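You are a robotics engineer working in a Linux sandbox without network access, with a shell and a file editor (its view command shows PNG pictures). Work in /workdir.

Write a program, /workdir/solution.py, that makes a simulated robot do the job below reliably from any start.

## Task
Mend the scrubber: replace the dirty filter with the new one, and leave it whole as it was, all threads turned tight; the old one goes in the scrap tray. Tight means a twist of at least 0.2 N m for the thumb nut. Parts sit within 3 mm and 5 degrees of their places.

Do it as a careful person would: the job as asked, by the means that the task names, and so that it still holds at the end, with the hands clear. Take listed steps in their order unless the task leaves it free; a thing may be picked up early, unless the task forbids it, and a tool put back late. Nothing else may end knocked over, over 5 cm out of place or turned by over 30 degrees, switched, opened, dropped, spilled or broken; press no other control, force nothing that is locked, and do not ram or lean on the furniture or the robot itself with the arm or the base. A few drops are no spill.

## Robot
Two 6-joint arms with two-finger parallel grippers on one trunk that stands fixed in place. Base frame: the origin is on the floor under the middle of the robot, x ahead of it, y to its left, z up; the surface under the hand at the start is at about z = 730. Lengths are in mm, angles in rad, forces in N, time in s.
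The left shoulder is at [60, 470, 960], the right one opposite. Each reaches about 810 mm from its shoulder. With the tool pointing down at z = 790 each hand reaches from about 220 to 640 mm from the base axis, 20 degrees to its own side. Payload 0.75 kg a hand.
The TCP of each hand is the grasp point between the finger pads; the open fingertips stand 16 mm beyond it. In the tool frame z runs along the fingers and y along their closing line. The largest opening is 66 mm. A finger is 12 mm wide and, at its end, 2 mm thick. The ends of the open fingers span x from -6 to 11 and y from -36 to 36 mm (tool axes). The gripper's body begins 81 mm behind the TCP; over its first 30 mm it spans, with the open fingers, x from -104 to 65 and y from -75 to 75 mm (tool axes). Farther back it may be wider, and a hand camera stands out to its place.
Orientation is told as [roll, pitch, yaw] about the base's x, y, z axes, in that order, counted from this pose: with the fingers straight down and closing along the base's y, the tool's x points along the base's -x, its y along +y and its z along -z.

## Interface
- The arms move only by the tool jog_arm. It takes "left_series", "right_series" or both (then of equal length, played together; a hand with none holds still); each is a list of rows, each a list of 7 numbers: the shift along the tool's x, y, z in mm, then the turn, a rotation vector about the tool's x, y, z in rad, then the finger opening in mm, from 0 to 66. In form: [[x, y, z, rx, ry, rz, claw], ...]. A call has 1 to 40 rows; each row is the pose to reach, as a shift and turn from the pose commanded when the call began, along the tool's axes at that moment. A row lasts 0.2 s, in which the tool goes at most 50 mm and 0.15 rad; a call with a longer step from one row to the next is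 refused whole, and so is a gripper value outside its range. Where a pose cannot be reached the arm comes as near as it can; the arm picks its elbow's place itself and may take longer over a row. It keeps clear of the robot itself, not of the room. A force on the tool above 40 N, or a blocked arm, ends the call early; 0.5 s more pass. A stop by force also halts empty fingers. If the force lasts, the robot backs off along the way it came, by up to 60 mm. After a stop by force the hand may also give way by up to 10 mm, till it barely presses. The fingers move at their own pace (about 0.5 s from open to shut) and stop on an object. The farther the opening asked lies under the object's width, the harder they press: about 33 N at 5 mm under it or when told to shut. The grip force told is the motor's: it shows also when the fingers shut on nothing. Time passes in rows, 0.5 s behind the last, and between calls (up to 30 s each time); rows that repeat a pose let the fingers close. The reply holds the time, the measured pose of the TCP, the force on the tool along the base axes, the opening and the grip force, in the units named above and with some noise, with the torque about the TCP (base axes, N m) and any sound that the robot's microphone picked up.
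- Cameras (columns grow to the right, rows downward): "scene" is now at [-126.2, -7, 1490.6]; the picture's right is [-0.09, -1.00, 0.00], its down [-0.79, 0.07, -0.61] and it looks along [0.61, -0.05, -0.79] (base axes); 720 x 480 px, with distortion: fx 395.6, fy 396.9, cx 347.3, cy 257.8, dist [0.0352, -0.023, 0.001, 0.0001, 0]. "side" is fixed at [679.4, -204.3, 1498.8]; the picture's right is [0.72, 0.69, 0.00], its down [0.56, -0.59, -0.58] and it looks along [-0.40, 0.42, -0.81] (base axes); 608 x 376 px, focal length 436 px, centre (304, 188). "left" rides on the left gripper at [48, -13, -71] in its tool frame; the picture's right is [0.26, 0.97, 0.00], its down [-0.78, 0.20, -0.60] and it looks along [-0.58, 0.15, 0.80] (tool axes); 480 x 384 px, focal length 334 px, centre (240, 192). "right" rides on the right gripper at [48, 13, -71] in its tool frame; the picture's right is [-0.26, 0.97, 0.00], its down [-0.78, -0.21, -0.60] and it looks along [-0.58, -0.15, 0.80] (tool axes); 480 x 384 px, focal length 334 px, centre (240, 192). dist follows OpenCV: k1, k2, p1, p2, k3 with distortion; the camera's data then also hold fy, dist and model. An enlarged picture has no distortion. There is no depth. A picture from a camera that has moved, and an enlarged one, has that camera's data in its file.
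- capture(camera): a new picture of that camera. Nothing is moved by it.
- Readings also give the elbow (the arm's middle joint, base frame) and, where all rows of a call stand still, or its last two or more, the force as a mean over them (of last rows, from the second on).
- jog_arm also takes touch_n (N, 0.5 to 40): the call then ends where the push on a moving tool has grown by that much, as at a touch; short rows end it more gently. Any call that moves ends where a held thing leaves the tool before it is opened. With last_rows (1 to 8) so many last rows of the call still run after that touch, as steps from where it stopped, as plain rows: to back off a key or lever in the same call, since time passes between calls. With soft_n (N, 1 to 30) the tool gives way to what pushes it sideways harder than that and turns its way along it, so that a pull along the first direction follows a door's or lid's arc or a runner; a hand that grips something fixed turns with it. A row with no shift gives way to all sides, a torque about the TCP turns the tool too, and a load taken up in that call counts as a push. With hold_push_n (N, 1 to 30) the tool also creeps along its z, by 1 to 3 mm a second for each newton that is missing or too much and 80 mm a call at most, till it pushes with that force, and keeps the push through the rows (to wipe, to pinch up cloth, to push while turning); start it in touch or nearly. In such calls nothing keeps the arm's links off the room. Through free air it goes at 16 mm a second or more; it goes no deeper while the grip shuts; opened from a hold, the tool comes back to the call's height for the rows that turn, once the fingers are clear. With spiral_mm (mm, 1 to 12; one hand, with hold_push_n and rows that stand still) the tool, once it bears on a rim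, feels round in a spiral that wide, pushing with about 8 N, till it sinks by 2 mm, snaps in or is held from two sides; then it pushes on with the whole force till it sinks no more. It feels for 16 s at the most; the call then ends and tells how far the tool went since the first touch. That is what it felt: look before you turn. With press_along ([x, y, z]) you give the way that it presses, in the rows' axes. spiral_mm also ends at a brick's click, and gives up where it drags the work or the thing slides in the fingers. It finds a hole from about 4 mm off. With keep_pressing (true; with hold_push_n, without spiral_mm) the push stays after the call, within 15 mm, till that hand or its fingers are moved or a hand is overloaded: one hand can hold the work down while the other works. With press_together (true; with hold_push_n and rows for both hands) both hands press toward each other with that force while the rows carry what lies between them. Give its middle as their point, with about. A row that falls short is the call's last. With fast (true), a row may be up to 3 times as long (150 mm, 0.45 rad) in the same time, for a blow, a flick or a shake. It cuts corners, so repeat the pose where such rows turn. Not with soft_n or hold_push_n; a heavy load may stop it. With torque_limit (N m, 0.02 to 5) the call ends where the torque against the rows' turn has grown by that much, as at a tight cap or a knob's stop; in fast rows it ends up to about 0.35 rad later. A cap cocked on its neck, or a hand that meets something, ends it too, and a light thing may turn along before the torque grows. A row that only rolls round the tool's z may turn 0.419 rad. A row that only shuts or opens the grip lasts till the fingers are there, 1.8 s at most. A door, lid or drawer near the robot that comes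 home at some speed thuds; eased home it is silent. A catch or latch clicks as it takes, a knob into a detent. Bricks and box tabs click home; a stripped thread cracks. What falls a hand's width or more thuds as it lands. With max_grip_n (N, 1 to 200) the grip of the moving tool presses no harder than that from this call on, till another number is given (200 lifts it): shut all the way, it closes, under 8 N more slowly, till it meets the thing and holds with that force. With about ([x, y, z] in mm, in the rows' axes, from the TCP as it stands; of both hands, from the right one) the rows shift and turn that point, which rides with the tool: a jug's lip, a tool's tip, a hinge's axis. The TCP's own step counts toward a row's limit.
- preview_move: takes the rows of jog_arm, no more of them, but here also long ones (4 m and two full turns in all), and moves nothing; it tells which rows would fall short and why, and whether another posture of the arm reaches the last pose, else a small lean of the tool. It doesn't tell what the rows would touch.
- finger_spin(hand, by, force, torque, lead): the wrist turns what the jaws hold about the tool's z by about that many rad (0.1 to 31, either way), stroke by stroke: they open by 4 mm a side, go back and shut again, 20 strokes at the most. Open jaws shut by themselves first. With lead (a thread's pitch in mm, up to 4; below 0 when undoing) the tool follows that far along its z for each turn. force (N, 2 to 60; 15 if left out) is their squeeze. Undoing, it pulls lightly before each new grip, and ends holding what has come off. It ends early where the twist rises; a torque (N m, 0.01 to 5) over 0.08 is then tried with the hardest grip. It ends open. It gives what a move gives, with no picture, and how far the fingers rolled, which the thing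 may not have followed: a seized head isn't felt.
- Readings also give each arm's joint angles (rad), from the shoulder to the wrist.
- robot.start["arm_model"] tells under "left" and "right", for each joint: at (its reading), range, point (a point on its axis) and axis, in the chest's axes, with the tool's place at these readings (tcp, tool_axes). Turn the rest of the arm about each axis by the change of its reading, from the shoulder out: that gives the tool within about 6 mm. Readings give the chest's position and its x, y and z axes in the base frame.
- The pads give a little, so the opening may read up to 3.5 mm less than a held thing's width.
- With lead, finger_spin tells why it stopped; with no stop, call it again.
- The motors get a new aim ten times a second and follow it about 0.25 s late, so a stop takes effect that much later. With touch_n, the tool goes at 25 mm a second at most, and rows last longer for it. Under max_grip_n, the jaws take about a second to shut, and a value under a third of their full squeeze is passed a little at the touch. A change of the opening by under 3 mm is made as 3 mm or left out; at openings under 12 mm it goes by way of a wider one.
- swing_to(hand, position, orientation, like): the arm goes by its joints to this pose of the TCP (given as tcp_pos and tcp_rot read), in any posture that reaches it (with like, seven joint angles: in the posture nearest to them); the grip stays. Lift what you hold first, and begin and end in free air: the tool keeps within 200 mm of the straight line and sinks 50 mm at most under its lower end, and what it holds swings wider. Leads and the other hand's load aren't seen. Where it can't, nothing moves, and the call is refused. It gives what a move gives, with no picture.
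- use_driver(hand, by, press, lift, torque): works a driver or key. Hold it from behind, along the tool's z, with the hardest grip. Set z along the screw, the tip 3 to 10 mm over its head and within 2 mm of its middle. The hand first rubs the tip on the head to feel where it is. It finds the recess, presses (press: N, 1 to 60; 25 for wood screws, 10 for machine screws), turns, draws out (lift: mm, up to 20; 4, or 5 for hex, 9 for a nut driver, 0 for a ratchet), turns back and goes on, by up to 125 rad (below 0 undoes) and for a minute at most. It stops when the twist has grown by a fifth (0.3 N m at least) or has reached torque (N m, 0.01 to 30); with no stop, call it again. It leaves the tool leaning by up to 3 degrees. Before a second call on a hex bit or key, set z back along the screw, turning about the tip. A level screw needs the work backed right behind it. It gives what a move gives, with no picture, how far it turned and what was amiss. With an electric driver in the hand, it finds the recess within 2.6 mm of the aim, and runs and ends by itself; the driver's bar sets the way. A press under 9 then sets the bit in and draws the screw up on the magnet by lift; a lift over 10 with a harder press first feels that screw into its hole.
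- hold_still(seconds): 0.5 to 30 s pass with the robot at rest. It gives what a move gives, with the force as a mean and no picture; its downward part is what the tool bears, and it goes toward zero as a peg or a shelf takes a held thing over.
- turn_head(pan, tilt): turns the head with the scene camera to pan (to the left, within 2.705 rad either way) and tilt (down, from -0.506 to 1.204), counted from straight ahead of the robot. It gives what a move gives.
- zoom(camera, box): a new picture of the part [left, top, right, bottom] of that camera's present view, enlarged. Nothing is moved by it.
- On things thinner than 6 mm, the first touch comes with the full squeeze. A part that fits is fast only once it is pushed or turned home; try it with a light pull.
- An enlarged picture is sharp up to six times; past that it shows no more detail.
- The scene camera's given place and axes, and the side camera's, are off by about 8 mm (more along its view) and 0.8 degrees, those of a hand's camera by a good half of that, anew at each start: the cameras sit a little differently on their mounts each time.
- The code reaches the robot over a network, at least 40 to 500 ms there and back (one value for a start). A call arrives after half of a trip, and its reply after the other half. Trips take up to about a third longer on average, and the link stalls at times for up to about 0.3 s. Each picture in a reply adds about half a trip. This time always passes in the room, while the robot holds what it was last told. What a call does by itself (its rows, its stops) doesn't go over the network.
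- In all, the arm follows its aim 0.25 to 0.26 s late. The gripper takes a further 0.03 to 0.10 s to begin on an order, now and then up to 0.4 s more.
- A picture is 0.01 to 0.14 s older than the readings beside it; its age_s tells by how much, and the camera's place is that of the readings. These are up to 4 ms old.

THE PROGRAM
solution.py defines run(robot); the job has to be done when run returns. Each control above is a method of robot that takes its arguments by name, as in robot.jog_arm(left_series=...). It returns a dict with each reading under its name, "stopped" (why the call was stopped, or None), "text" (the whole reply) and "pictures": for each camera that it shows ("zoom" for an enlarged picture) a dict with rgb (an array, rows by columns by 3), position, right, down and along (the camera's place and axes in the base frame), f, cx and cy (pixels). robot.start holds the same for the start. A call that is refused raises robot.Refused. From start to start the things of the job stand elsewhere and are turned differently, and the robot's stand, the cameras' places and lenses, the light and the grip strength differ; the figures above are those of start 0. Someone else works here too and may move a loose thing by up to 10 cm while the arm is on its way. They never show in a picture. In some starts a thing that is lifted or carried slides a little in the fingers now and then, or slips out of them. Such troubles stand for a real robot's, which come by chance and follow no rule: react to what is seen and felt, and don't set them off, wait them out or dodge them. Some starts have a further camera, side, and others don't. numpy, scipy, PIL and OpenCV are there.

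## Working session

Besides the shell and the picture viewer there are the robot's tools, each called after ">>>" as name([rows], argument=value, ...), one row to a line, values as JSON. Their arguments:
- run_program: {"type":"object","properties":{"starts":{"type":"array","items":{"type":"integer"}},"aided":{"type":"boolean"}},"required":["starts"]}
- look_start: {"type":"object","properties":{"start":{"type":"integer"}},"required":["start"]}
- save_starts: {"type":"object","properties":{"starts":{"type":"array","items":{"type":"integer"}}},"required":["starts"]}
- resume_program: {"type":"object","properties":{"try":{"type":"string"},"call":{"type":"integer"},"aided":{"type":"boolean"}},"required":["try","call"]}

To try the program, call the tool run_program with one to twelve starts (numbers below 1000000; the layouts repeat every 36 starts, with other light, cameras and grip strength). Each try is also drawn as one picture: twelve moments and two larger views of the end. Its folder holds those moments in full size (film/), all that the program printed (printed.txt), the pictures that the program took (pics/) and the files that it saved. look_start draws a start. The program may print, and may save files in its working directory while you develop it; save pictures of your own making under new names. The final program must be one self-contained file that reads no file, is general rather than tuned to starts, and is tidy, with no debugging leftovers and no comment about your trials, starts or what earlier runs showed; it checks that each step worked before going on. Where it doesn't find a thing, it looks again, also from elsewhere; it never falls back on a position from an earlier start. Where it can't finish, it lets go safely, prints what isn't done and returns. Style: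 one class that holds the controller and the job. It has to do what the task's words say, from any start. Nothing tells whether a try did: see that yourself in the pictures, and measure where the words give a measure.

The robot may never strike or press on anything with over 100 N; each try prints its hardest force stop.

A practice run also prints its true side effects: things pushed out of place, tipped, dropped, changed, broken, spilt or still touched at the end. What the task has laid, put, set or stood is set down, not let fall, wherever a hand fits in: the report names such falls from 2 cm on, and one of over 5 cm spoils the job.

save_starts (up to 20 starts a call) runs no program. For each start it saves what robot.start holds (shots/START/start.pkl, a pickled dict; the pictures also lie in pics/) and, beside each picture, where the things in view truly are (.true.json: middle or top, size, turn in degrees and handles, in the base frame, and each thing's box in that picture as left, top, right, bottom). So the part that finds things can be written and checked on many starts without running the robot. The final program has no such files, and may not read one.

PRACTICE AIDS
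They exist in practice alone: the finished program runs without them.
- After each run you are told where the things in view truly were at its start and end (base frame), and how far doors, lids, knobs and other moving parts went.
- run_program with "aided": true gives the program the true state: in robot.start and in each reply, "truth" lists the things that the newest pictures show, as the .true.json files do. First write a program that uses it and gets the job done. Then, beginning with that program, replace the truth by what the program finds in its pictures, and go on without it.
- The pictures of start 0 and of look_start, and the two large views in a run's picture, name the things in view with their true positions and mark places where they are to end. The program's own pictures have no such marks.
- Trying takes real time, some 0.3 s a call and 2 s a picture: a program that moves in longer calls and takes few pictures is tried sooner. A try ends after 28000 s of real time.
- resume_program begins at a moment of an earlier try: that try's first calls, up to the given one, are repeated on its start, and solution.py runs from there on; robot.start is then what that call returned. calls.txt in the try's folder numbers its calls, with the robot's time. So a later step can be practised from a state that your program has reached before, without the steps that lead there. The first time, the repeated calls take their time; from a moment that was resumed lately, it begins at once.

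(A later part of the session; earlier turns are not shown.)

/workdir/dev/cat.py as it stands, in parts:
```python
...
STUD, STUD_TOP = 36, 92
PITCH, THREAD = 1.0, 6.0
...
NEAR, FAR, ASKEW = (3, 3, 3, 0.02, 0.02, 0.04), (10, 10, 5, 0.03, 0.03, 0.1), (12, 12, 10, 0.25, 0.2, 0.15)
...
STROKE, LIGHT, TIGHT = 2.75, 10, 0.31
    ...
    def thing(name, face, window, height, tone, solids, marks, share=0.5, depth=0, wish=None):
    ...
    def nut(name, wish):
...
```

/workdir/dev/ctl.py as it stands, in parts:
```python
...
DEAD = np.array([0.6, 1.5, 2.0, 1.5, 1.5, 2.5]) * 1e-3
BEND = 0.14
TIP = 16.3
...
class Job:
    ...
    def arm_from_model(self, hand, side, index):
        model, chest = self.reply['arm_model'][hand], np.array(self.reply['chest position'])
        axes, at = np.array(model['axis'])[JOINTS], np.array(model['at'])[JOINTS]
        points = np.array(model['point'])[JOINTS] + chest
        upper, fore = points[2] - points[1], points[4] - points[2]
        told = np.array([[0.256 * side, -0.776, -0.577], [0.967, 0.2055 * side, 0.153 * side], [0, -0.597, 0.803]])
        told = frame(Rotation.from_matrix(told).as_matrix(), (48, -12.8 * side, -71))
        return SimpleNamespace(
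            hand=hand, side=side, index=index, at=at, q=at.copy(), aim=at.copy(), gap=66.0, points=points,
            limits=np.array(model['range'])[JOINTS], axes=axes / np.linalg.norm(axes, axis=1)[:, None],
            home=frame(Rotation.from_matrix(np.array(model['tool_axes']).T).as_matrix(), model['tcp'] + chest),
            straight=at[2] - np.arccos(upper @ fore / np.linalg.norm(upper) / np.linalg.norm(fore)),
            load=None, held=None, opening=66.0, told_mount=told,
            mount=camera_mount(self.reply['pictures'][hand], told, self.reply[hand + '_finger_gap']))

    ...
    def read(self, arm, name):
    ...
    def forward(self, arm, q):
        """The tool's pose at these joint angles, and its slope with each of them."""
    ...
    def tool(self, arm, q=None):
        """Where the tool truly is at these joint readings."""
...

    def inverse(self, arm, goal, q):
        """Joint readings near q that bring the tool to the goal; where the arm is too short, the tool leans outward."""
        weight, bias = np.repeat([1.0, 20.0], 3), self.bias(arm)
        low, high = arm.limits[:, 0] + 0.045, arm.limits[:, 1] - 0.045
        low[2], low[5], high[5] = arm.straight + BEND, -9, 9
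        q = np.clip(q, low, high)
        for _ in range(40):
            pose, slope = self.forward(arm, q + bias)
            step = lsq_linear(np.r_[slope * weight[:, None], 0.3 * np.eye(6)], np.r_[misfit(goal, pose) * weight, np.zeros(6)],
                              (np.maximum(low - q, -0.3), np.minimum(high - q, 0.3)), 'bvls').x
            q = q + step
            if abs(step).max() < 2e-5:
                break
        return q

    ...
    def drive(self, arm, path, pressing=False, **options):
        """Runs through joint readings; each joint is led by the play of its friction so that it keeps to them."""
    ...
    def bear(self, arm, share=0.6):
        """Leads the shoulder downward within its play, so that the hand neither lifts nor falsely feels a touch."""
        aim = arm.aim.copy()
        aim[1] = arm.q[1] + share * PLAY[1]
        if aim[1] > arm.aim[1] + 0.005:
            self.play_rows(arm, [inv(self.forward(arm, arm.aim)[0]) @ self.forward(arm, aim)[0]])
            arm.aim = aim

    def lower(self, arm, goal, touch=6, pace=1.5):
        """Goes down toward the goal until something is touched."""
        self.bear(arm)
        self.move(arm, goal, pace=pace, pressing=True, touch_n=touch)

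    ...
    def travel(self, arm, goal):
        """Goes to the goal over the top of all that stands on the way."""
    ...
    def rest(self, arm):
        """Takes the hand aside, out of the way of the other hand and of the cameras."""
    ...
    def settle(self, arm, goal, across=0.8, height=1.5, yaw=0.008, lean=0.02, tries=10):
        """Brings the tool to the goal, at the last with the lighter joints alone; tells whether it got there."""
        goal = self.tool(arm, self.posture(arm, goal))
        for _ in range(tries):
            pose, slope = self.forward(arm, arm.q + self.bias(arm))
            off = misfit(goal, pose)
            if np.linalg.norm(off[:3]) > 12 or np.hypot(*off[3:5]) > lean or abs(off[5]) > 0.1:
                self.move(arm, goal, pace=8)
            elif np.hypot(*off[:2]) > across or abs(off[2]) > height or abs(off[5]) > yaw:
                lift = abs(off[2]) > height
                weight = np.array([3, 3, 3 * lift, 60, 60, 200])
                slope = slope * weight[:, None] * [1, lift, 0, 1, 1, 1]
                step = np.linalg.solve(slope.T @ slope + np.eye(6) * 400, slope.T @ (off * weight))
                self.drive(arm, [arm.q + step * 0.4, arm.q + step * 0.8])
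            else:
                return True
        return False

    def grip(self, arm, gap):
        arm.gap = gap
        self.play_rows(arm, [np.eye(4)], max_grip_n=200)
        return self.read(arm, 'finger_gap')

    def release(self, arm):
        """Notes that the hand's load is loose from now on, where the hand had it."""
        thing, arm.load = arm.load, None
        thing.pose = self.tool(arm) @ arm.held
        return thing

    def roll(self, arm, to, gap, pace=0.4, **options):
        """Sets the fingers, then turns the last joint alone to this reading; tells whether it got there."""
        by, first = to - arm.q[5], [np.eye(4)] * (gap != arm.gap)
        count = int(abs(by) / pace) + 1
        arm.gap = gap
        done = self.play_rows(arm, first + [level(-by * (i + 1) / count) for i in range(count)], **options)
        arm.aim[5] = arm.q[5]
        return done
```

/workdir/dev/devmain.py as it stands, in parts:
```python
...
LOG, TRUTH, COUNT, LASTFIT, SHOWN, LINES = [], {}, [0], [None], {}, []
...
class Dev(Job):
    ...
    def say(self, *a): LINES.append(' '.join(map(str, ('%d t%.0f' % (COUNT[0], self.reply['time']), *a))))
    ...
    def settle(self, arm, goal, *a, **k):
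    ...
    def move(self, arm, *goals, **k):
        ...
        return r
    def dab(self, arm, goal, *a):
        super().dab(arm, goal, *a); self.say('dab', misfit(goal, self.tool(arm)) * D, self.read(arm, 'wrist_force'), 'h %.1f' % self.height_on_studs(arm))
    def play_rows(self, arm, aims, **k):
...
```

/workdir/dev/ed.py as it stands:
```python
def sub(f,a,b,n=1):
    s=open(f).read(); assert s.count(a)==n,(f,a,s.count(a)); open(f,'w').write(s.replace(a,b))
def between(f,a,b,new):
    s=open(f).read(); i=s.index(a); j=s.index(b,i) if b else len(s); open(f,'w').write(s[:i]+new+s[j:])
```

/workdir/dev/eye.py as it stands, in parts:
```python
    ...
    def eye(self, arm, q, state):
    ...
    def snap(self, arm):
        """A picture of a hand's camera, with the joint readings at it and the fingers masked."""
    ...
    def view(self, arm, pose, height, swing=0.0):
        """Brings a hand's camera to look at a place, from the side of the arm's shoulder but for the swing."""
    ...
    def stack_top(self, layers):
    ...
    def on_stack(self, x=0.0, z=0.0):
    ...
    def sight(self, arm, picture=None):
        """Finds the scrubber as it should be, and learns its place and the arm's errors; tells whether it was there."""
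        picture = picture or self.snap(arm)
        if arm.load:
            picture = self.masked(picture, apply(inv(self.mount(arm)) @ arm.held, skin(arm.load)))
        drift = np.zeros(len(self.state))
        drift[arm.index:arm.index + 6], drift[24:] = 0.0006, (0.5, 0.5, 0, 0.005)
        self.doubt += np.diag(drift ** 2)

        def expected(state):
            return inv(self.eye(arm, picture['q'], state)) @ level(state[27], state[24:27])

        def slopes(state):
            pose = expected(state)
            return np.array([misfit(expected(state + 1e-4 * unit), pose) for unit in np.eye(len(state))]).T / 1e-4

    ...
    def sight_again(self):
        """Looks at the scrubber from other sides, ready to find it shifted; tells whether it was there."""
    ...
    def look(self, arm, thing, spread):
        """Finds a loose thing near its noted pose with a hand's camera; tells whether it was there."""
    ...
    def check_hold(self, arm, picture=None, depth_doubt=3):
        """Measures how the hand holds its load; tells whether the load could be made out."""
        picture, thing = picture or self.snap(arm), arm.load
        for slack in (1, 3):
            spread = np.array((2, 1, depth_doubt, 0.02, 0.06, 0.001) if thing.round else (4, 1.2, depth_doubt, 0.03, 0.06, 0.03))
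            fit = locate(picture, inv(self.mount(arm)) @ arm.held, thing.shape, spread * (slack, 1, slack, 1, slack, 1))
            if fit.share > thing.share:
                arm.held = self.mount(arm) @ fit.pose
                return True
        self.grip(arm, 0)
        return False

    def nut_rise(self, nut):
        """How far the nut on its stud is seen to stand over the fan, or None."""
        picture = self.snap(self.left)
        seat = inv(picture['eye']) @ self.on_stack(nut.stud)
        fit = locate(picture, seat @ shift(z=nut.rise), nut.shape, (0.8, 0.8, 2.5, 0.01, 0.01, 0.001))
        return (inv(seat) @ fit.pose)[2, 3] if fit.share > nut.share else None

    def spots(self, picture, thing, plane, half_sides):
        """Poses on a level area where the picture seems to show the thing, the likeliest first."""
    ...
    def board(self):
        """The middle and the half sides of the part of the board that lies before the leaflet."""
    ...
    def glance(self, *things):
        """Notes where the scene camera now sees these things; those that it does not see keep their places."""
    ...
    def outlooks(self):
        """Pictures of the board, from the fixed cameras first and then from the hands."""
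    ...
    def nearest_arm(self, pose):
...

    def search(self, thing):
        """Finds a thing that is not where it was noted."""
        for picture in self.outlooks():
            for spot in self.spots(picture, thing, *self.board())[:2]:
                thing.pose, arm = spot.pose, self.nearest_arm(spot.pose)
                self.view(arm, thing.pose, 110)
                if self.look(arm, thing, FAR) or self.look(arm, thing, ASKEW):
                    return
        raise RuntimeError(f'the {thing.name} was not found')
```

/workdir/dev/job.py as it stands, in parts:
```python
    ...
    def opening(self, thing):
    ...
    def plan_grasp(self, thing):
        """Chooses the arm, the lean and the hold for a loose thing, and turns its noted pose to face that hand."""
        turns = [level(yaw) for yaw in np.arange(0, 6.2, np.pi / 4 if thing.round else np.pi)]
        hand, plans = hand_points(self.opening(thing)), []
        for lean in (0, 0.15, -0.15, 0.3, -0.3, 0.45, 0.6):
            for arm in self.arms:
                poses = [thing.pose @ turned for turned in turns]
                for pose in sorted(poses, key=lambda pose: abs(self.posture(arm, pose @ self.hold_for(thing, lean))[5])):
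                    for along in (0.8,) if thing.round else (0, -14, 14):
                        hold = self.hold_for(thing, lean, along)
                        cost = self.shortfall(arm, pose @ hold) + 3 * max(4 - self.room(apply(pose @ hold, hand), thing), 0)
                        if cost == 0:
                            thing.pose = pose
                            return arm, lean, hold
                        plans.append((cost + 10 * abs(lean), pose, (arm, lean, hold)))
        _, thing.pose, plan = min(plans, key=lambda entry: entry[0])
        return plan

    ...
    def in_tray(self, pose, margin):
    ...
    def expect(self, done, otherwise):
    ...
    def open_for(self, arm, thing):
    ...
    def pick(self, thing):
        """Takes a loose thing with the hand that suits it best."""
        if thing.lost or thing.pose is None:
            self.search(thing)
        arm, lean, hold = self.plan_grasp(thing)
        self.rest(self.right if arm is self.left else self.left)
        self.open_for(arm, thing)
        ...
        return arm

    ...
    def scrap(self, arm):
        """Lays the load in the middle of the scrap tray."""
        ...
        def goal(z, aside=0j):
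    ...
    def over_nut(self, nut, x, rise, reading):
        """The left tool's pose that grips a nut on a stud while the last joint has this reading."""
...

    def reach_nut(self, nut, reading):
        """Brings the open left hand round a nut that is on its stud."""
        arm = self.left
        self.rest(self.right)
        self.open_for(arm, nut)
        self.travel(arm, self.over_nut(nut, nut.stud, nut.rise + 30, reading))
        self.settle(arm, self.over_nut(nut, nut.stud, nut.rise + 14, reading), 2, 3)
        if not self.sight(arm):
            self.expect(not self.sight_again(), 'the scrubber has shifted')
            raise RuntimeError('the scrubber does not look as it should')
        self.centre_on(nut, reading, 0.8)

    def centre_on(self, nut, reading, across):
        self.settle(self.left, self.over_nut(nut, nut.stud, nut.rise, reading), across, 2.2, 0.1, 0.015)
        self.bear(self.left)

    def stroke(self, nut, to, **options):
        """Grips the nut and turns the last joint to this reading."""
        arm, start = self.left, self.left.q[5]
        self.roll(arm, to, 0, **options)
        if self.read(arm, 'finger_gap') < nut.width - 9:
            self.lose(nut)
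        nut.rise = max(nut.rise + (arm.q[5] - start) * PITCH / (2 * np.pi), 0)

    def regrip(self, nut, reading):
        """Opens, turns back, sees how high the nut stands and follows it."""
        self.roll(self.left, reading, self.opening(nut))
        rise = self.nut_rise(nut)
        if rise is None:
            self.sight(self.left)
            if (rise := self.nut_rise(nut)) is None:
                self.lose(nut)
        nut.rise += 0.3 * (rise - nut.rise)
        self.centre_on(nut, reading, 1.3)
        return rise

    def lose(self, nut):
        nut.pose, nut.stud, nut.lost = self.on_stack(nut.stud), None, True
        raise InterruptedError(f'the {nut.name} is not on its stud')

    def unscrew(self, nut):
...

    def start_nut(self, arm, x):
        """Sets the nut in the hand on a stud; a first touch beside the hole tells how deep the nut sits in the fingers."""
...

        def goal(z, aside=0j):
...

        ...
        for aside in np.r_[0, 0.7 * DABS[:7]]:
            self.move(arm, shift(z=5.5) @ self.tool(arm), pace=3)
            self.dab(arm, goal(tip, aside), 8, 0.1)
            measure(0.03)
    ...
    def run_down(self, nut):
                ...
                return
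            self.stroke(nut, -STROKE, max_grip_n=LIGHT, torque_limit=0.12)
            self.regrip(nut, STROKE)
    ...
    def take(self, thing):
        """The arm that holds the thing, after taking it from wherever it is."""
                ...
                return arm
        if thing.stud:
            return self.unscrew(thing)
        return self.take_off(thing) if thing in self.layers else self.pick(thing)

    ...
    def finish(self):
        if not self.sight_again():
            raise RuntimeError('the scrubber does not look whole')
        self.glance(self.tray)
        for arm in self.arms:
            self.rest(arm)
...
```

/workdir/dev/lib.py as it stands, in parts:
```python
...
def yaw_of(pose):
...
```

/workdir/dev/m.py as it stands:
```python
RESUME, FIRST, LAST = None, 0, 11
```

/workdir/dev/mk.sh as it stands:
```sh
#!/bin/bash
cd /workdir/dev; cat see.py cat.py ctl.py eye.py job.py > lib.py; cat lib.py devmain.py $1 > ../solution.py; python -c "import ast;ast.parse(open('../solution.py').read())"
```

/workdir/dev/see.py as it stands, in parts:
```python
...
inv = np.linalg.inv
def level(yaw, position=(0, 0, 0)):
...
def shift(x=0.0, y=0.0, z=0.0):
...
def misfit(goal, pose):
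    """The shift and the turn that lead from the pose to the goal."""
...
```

```bash
cd /workdir/dev && mkdir -p v3 && cp see.py cat.py ctl.py eye.py job.py devmain.py v3/ && python - <<'E'
from ed import *
sub('ctl.py','BEND = 0.14','BEND = 0.36')
sub('ctl.py','''    def inverse(self, arm, goal, q):
        """Joint readings near q that bring the tool to the goal; where the arm is too short, the tool leans outward."""
        weight, bias = np.repeat([1.0, 20.0], 3), self.bias(arm)
        low, high = arm.limits[:, 0] + 0.045, arm.limits[:, 1] - 0.045
        low[2], low[5], high[5] = arm.straight + BEND, -9, 9
        q = np.clip(q, low, high)
        for _ in range(40):
            pose, slope = self.forward(arm, q + bias)
            step = lsq_linear(np.r_[slope * weight[:, None], 0.3 * np.eye(6)], np.r_[misfit(goal, pose) * weight, np.zeros(6)],
''','''    def deviation(self, arm, goal, q):
        """The way from the fingertips at these joint readings to those of the goal, and their slope with each joint."""
        pose, slope = self.forward(arm, q + self.bias(arm))
        slope[:3] += np.cross(slope[3:].T, TIP * pose[:3, 2]).T
        return misfit(goal @ shift(z=TIP), pose @ shift(z=TIP)), slope

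    def inverse(self, arm, goal, q):
        """Joint readings near q for the goal; the elbow stays bent, and where the arm is too short the tool leans outward."""
        weight = np.repeat([1.0, 20.0], 3)
        low, high = arm.limits[:, 0] + 0.045, arm.limits[:, 1] - 0.045
        low[2], low[5], high[5] = arm.straight + BEND - self.bias(arm)[2] / 2, -9, 9
        q = np.clip(q, low, high)
        for _ in range(40):
            off, slope = self.deviation(arm, goal, q)
            step = lsq_linear(np.r_[slope * weight[:, None], 0.3 * np.eye(6)], np.r_[off * weight, np.zeros(6)],
''')
sub('ctl.py','''            pose, slope = self.forward(arm, arm.q + self.bias(arm))
            off = misfit(goal, pose)
            if np.linalg.norm(off[:3]) > 12 or np.hypot(*off[3:5]) > lean or abs(off[5]) > 0.1:
''','''            off, slope = self.deviation(arm, goal, arm.q)
            if np.linalg.norm(off[:3]) > 16 or np.hypot(*off[3:5]) > lean or abs(off[5]) > 0.1:
''')
sub('ctl.py','''        if aim[1] > arm.aim[1] + 0.005:''','''        if aim[1] > arm.aim[1] + 0.002:''')
sub('ctl.py','''    def lower(self, arm, goal, touch=6, pace=1.5):''','''    def lift(self, arm, z):
        """Raises the tool to at least about this height, by the shoulder alone."""
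        for _ in range(3):
            off, slope = self.deviation(arm, shift(z=z - self.tool(arm)[2, 3]) @ self.tool(arm), arm.q)
            if off[2] > 2:
                self.drive(arm, [arm.q + np.eye(6)[1] * off[2] / slope[2, 1] * share for share in (0.5, 1)])

    def lower(self, arm, goal, touch=6, pace=1.5):''')
between('ctl.py','    def grip(self, arm, gap):','    def release','''    def grip(self, arm, gap, force=200):
        arm.gap = gap
        self.play_rows(arm, [np.eye(4)], max_grip_n=force)
        return self.read(arm, 'finger_gap')

''')
between('ctl.py','    def roll(self',None,'''    def roll(self, arm, to, **options):
        """Turns the last joint alone to this reading."""
        by = to - arm.q[5]
        count = int(abs(by) / 0.4) + 1
        self.play_rows(arm, [level(-by * (i + 1) / count) for i in range(count)], **options)
        arm.aim[5] = arm.q[5]
''')
sub('ctl.py','load=None, held=None, opening=66.0,','load=None, held=None, opening=66.0, sighted=at.copy(),')
sub('eye.py','''        drift = np.zeros(len(self.state))
        drift[arm.index:arm.index + 6], drift[24:] = 0.0006, (0.5, 0.5, 0, 0.005)
''','''        drift, stretched = np.zeros(len(self.state)), abs(arm.q - arm.sighted)[1:3].max()
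        drift[arm.index:arm.index + 6], drift[24:] = 0.0006 + 0.01 * stretched * np.array([0, 1, 1, 0, 0.5, 0]), (0.5, 0.5, 0, 0.005)
        arm.sighted = arm.q
''')
sub('eye.py','''    def nut_rise(self, nut):
        """How far the nut on its stud is seen to stand over the fan, or None."""
        picture = self.snap(self.left)
''','''    def nut_rise(self, nut):
        """How far the nut on its stud is seen to stand over the fan, or None."""
        picture = self.snap(self.left)
        self.sight(self.left, picture)
''')
between('eye.py','    def search(self, thing):',None,'''    def search_stack(self, thing):
        """Looks for a lost thing on the studs and on top of the stack; tells whether it was there."""
        arm, tips = self.left, STUD_TOP - self.stack_top(self.layers)
        self.view(arm, self.scrubber.pose, 160)
        if thing.round:
            poses = [self.on_stack(x, THREAD) for x in (-STUD, STUD) if x not in [nut.stud for nut in self.nuts]]
            poses += [spot.pose for spot in self.spots(self.snap(arm), thing, self.on_stack(), (50, 32))[:2]]
        else:
            poses = [self.on_stack(z=z) for z in (0, tips)]
        for spread in (NEAR, ASKEW):
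            for pose in poses:
                thing.pose = pose
                if self.confirm(arm, thing, spread, 160):
                    x, y, z = (inv(self.on_stack()) @ thing.pose)[:3, 3]
                    if thing.round and np.hypot(abs(x) - STUD, y) < 4 and z < THREAD + 1.5:
                        thing.pose, thing.stud, thing.rise = None, int(np.sign(x)) * STUD, np.clip(z, 0, THREAD)
                    elif not thing.round and np.hypot(x, y) < 4 and z < 4:
                        thing.pose = None
                        self.layers.append(thing)
                    return True
        return False

    def confirm(self, arm, thing, spread, height):
        """Whether a thing is seen near its noted pose from two sides."""
        self.view(arm, thing.pose, height)
        if self.look(arm, thing, spread):
            self.view(arm, thing.pose, height, 1.0)
            return self.look(arm, thing, NEAR)
        return False

    def search(self, thing):
        """Finds a thing that is not where it was noted."""
        last = thing.pose
        if last is not None and last[2, 3] > self.state[26] + 20 and np.linalg.norm(last[:2, 3] - self.state[24:26]) < 90:
            if self.search_stack(thing):
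                return
        for picture in self.outlooks():
            for spot in self.spots(picture, thing, *self.board())[:2]:
                for spread in (FAR, ASKEW):
                    thing.pose = spot.pose
                    if self.confirm(self.nearest_arm(spot.pose), thing, spread, 110):
                        return
        raise RuntimeError(f'the {thing.name} was not found')

''')
sub('job.py','''        if thing.lost or thing.pose is None:
            self.search(thing)
        arm, lean, hold''','''        arm, lean, hold''')
sub('job.py','''        if thing.stud:
            return self.unscrew(thing)
''','''        if thing.lost or thing.pose is None and not thing.stud and thing not in self.layers:
            self.search(thing)
        if thing.stud:
            return self.unscrew(thing)
''')
between('job.py','    def reach_nut(self','    def start_nut','''    def reach_nut(self, nut, reading):
        """Brings the open left hand round a nut that is on its stud."""
        arm = self.left
        self.rest(self.right)
        self.open_for(arm, nut)
        self.travel(arm, self.over_nut(nut, nut.stud, nut.rise + 32, reading))
        self.sight(arm)
        self.settle(arm, self.over_nut(nut, nut.stud, nut.rise + 14, reading), 2, 4)
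        if not self.sight(arm):
            self.expect(not self.sight_again(), 'the scrubber has shifted')
            raise RuntimeError('the scrubber does not look as it should')
        if self.nut_rise(nut) is None:
            nut.pose, nut.stud, nut.lost = self.on_stack(nut.stud), None, True
            raise InterruptedError(f'the {nut.name} is not on its stud')
        self.centre_on(nut, reading)

    def centre_on(self, nut, reading):
        self.bear(self.left)
        self.expect(self.settle(self.left, self.over_nut(nut, nut.stud, nut.rise, reading), 0.9, 2.5, 0.1, 0.025, 14),
                    f'the hand did not come round the {nut.name}')

    def grip_nut(self, nut, force):
        self.expect(abs(self.grip(self.left, 0, force) + 1 - nut.width) < 4, f'the fingers did not close on the {nut.name}')

    def stroke(self, nut, to, force, **options):
        """Grips the nut, bears on it so that the scrubber stays down, and turns the last joint to this reading."""
        arm, start = self.left, self.left.q[5]
        self.grip_nut(nut, force)
        self.bear(arm, 1.2)
        self.roll(arm, to, **options)
        nut.rise = max(nut.rise + (arm.q[5] - start) * PITCH / (2 * np.pi), 0)

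    def regrip(self, nut, reading):
        """Opens, turns back well clear of the fan, sees how high the nut stands and comes round it again."""
        arm = self.left
        self.grip(arm, self.opening(nut))
        self.lift(arm, self.over_nut(nut, nut.stud, nut.rise + 7, reading)[2, 3])
        self.roll(arm, reading)
        rise = self.nut_rise(nut)
        self.expect(rise is not None, f'the {nut.name} is not seen on its stud')
        nut.rise = np.clip(nut.rise + 0.3 * (rise - nut.rise), 0, None)
        self.centre_on(nut, reading)
        return rise

    def unscrew(self, nut):
        """Turns a nut off its stud and keeps it in the hand; once it is loose, a light grip does not rock the scrubber."""
        arm, x, seen = self.left, nut.stud, nut.rise
        self.reach_nut(nut, -STROKE)
        for _ in range(18):
            if seen < 0.3 or seen < 1 and nut.rise > 1.5:
                self.stroke(nut, 0.9 - STROKE, 200)
                self.regrip(nut, -STROKE)
            self.stroke(nut, STROKE, LIGHT)
            if nut.rise > THREAD + 0.9:
                self.grip(arm, 0)
                arm.load, arm.held, nut.stud = nut, inv(self.tool(arm)) @ self.on_stack(x, THREAD), None
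                self.lift(arm, self.tool(arm)[2, 3] + 7)
                picture = self.snap(arm)
                self.check_hold(arm, picture)
                if self.sight(arm, picture):
                    return arm
                self.lower(arm, shift(z=-7) @ self.tool(arm))
                arm.load, nut.stud, nut.rise = None, x, THREAD - 1
            seen = self.regrip(nut, -STROKE)
        raise InterruptedError(f'the {nut.name} does not come off')

''')
sub('job.py','''            self.move(arm, shift(z=5.5) @ self.tool(arm), pace=3)
            self.dab(arm, goal(tip, aside), 8, 0.1)''','''            self.lift(arm, self.tool(arm)[2, 3] + 6)
            self.dab(arm, goal(tip, aside), 8, 0.1)''')
sub('job.py','self.stroke(nut, -STROKE, max_grip_n=LIGHT, torque_limit=0.12)','self.stroke(nut, -STROKE, LIGHT, torque_limit=0.12)')
sub('job.py','''            self.grip(arm, 0)
            twists, firm_since''','''            self.grip_nut(nut, 200)
            twists, firm_since''')
sub('job.py','''        if not self.sight_again():
            raise RuntimeError('the scrubber does not look whole')
        self.glance(self.tray)
''','''        for thing in (self.old, self.tray):
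            self.view(self.left, self.old.pose, 130)
            if not self.look(self.left, thing, FAR):
                self.search(thing)
        if not self.in_tray(self.old.pose, 25):
            self.scrap(self.take(self.old))
        if not self.sight_again():
            raise RuntimeError('the scrubber does not look whole')
''')
sub('devmain.py','''    def dab(self''','''    def lift(self, arm, z):
        n = COUNT[0]; super().lift(arm, z); self.say('lift', COUNT[0] - n, '%.1f' % (self.tool(arm)[2, 3] - z))
    def dab(self''')
E
./mk.sh m.py; cat t5.py; time python t5.py 2>&1 | tail -40 | cut -c1-200
```

```text
from col import *
import time, lib
lib.camera_mount=lambda p,told,g: told
def ps(p,S): q=inv(S)@p; return '(%4.0f %4.0f %4.0f)'%(q[0,3],q[1,3],np.degrees(yaw_of(q)))
import sys
for s in (range(36) if len(sys.argv)<2 else map(int,sys.argv[1:])):
    st=pickle.load(open('../shots/%d/start.pkl'%s,'rb')); T=truth(s); t0=time.time()
    j=Job(SimpleNamespace(start=st)); c=T['air scrubber base']['centre']
    j.note_scrubber(np.r_[np.zeros(24),c[0],c[1],739,-np.pi/2]); S=j.scrubber.pose
    j.tray.pose=shift(c[0]+20,c[1]+165,739); f=T['filter']; j.new.pose=level(np.radians(f['yaw']),(*f['centre'][:2],739))
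    out='%2d %d,%d new%s '%(s,c[0],c[1],ps(j.new.pose,S))
    def aside(arm,th,hold):
        arm.load,arm.held=th,inv(hold); th.pose=None
        th.pose=j.free_place(arm,[]); arm.load=None
        return ps(th.pose,S)+('!%.0f'%j.shortfall(arm,th.pose@hold) if j.shortfall(arm,th.pose@hold)>0 else '')
    def plan(th):
        arm,lean,hold=j.plan_grasp(th); g=th.pose@hold
        return arm,hold,'[%s %.2f %.0f r%.0f s%.0f]'%(arm.hand[0],lean,(hold@shift(3,0,TIP))[0,3]*(not th.round),j.room(apply(g,hand_points(j.opening(th))),th),j.shortfall(arm,g))
    try:
        for n in j.nuts: n.stud=None; out+=aside(j.left,n,j.hold_for(n))
        for th in (j.fan,j.cartridge): j.layers.pop(); out+=aside(j.left,th,j.hold_for(th))
        j.layers.pop()
        for k in range(3):
            arm,hold,txt=plan(j.new); out+=txt; j.left.load=None
            arm.load,arm.held=j.new,inv(hold)
            if j.sits_well(arm): break
            out+=aside(arm,j.new,hold)
        arm.load=None; j.new.pose=None; j.layers=[j.new,j.cartridge,j.fan]
        for th in (j.cartridge,j.fan,*j.nuts):
            txt=plan(th)[2]; th.pose=None
            if not txt.startswith('[l 0.00 0 ') and not txt.startswith('[l 0.00 -0 '): out+=' '+th.name+txt
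            if th is j.nuts[0]: th.stud=-36
    except RuntimeError as e: out+=' ERR '+str(e)
    print(out,'far%.0f'%j.shortfall(j.left,j.over_nut(j.nuts[1],36,0,0)),'%.0fs'%(time.time()-t0))
 0 380,85 new( 121  -19  -50) ( -30 -135   90)( -30  -90   90)(-180 -112   90)( -98 -112   90)[l 0.00 0 r16 s0] far0 0s
 1 430,135 new( 138   31 -129) ( -30 -135   90)( -30  -90   90)(-180 -113   90)( -98 -112   90)[l 0.15 0 r24 s0](  45 -135   90)[l 0.00 0 r22 s0] far0 0s
 2 380,85 new( 110  -64  -70) ( -30 -135   90)( -30  -90   90)(-180 -112   90)( -98 -112   90)[l 0.00 0 r18 s0] far0 0s
 3 430,35 new( 124   60  164) ( -30 -135   90)( -30  -90   90)(-180 -112   90)( -98 -112   90)[r 0.00 0 r30 s0](  45 -135   90)[l 0.00 0 r22 s0] far7 0s
 4 430,35 new( 116  -96  -68) ( -30 -135   90)( -30  -90   90)(-180 -112   90)( -98 -112   90)[r 0.00 0 r43 s0](  45 -135   90)[l 0.00 0 r22 s0] far7 0s
 5 430,35 new( 133  -82 -135) ( -30 -135   90)( -30  -90   90)(-180 -112   90)( -98 -112   90)[r 0.00 0 r26 s0](  45 -135   90)[l 0.00 0 r22 s0] far7 0s
 6 430,35 new( 104  -93 -164) ( -30 -135   90)( -30  -90   90)(-180 -112   90)( -98 -112   90)[l 0.00 -14 r13 s0] far7 0s
 7 430,35 new(  45  100 -173) ( -30 -135   90)( -30  -90   90)(-180 -112   90)( -98 -112   90)[l 0.45 14 r8 s0](  45 -135  180)[l 0.00 0 r36 s0] far7 1s
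 8 380,35 new( 147   91 -162) ( -30 -135   90)( -30  -90   90)(-180 -112   90)( -98 -112   90)[r 0.00 0 r21 s0](  45 -128  180)[l 0.00 0 r16 s0] far0 0s
 9 480,85 new( 183  -51   -5) ( -30 -135   90)( -30  -90   90)(-180 -112   90)( -98 -112   90)[r 0.00 0 r35 s0](  45 -135   90)[l 0.00 0 r22 s0] far2 0s
10 430,35 new( 127   61  -42) ( -30 -135   90)( -30  -90   90)(-180 -112   90)( -98 -112   90)[r 0.00 0 r22 s0](  45 -135   90)[l 0.00 0 r22 s0] far7 0s
11 430,85 new( 148  -50  -15) ( -30 -135   90)( -30  -90   90)(-180 -112   90)( -98 -112   90)[r 0.00 0 r57 s0](  45 -135   90)[l 0.00 0 r22 s0] far0 0s
12 430,35 new(  56 -103   10) ( -30 -135   90)( -37  -90   90)(-180 -112   90)( -98 -112   90)[l 0.00 0 r14 s0] far7 0s
13 430,85 new( 178  -58  120) ( -30 -135   90)( -30  -90   90)(-180 -112   90)( -98 -112   90)[r 0.00 0 r26 s0](  45 -135   90)[l 0.00 0 r22 s0] far0 0s
14 430,35 new( 117  -38   94) ( -30 -135   90)( -30  -90   90)(-180 -112   90)( -98 -112   90)[r 0.00 0 r10 s0](  45 -135   90)[l 0.00 0 r22 s0] far7 0s
15 430,35 new( 178  -49  -88) ( -30 -135   90)( -30  -90   90)(-180 -112   90)( -98 -112   90)[r 0.00 0 r33 s0](  45 -135   90)[l 0.00 0 r22 s0] far7 0s
16 480,85 new( 148  -63 -138) ( -30 -135   90)( -30  -90   90)(-180 -112   90)( -98 -112   90)[r 0.00 0 r36 s0](  45 -135   90)[l 0.00 0 r22 s0] far2 0s
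17 430,85 new( 179   63   19) ( -30 -135   90)( -30  -90   90)(-180 -112   90)( -98 -112   90)[r 0.00 0 r26 s0](  45 -135   90)[l 0.00 0 r22 s0] far0 0s
18 380,35 new( 128   73   73) ( -30 -135   90)( -30  -90   90)(-180 -112   90)( -98 -112   90)[r 0.00 0 r29 s0](  45 -128  180)[l 0.00 0 r16 s0] far0 0s
19 430,35 new( 186   52  172) ( -30 -135   90)( -30  -90   90)(-180 -112   90)( -98 -112   90)[r 0.00 0 r29 s0](  45 -135   90)[l 0.00 0 r22 s0] far8 0s
20 430,35 new( 164  -92   75) ( -30 -135   90)( -30  -90   90)(-180 -112   90)( -98 -112   90)[r 0.00 0 r39 s0](  45 -135   90)[l 0.00 0 r22 s0] far7 0s
21 430,35 new( 122  -73  145) ( -30 -135   90)( -30  -90   90)(-180 -112   90)( -98 -112   90)[r 0.00 0 r46 s0](  45 -135   90)[l 0.00 0 r22 s0] far7 0s
22 430,35 new( 184 -100    3) ( -30 -135   90)( -30  -90   90)(-180 -112   90)( -98 -112   90)[r 0.00 0 r36 s0](  45 -135   90)[l 0.00 0 r22 s0] far7 0s
23 380,85 new( 122  -32   40) ( -30 -135   90)( -30  -90   90)(-180 -112   90)( -98 -112   90)[l 0.00 0 r21 s0] far0 0s
24 430,85 new( 145  -72  117) ( -30 -135   90)( -30  -90   90)(-180 -112   90)( -98 -112   90)[r 0.00 0 r38 s0](  45 -135   90)[l 0.00 0 r22 s0] far0 0s
25 430,35 new( 168  -44   76) ( -30 -135   90)( -30  -90   90)(-180 -112   90)( -98 -112   90)[r 0.00 0 r36 s0](  45 -135   90)[l 0.00 0 r22 s0] far7 0s
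26 430,35 new( 169   32  -21) ( -30 -135   90)( -30  -90   90)(-180 -112   90)( -98 -112   90)[r 0.00 0 r33 s0](  45 -135   90)[l 0.00 0 r22 s0] far7 0s
27 430,35 new( 208  -69   80) ( -30 -135   90)( -30  -90   90)(-180 -112   90)( -98 -112   90)[r 0.00 0 r7 s0](  45 -135   90)[l 0.00 0 r22 s0] far7 0s
28 480,85 new( 129   26  171) ( -30 -135   90)( -30  -90   90)(-180 -112   90)( -98 -112   90)[r 0.15 0 r24 s0](  45 -135   -0)[l 0.00 0 r36 s0] far2 0s
29 430,35 new( 114  -21   69) ( -30 -135   90)( -30  -90   90)(-180 -112   90)( -98 -112   90)[r 0.00 0 r8 s0](  45 -135   90)[l 0.00 0 r22 s0] far8 0s
30 480,135 new( 147 -100   11) ( -30 -135   90)( -30  -90   90)(-180 -113   90)( -98 -112   90)[l 0.00 0 r40 s0] far0 0s
31 380,85 new( 189   48   49) ( -30 -135   90)( -30  -90   90)(-180 -112   90)( -98 -112   90)[r 0.00 0 r23 s0](  45 -128  180)[l 0.00 0 r16 s0] far0 0s
32 430,35 new(  45  -93  -20) ( -30 -135   90)( -45  -82   90)(-180 -112   90)( -98 -142   90)[l 0.00 0 r6 s0] far8 0s
33 430,35 new(  62 -104   54) ( -30 -135   90)( -30  -90   90)(-180 -112   90)( -98 -112   90)[l 0.00 0 r21 s0] far7 0s
34 430,35 new( 194    7  170) ( -30 -135   90)( -30  -90   90)(-180 -112   90)( -98 -112   90)[r 0.00 0 r26 s0](  45 -135   90)[l 0.00 0 r22 s0] far7 0s
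35 430,35 new( 180 -103  -45) ( -30 -135   90)( -30  -90   90)(-180 -112   90)( -98 -112   90)[r 0.00 0 r26 s0](  45 -135   90)[l 0.00 0 r22 s0] far7 0s
real	0m8.638s
user	0m8.514s
sys	0m0.154s
```

```bash
cd /workdir/dev && python - <<'E'
from ed import *
sub('job.py','''                arm.load, arm.held, nut.stud = nut, inv(self.tool(arm)) @ self.on_stack(x, THREAD), None
                self.lift(arm, self.tool(arm)[2, 3] + 7)
''','''                tool = self.tool(arm)
                arm.load, arm.held, nut.stud = nut, inv(tool) @ level(yaw_of(tool), self.on_stack(x, THREAD)[:3, 3]), None
                self.lift(arm, tool[2, 3] + 8)
''')
E
./mk.sh m.py
```

```text
(no output)
```

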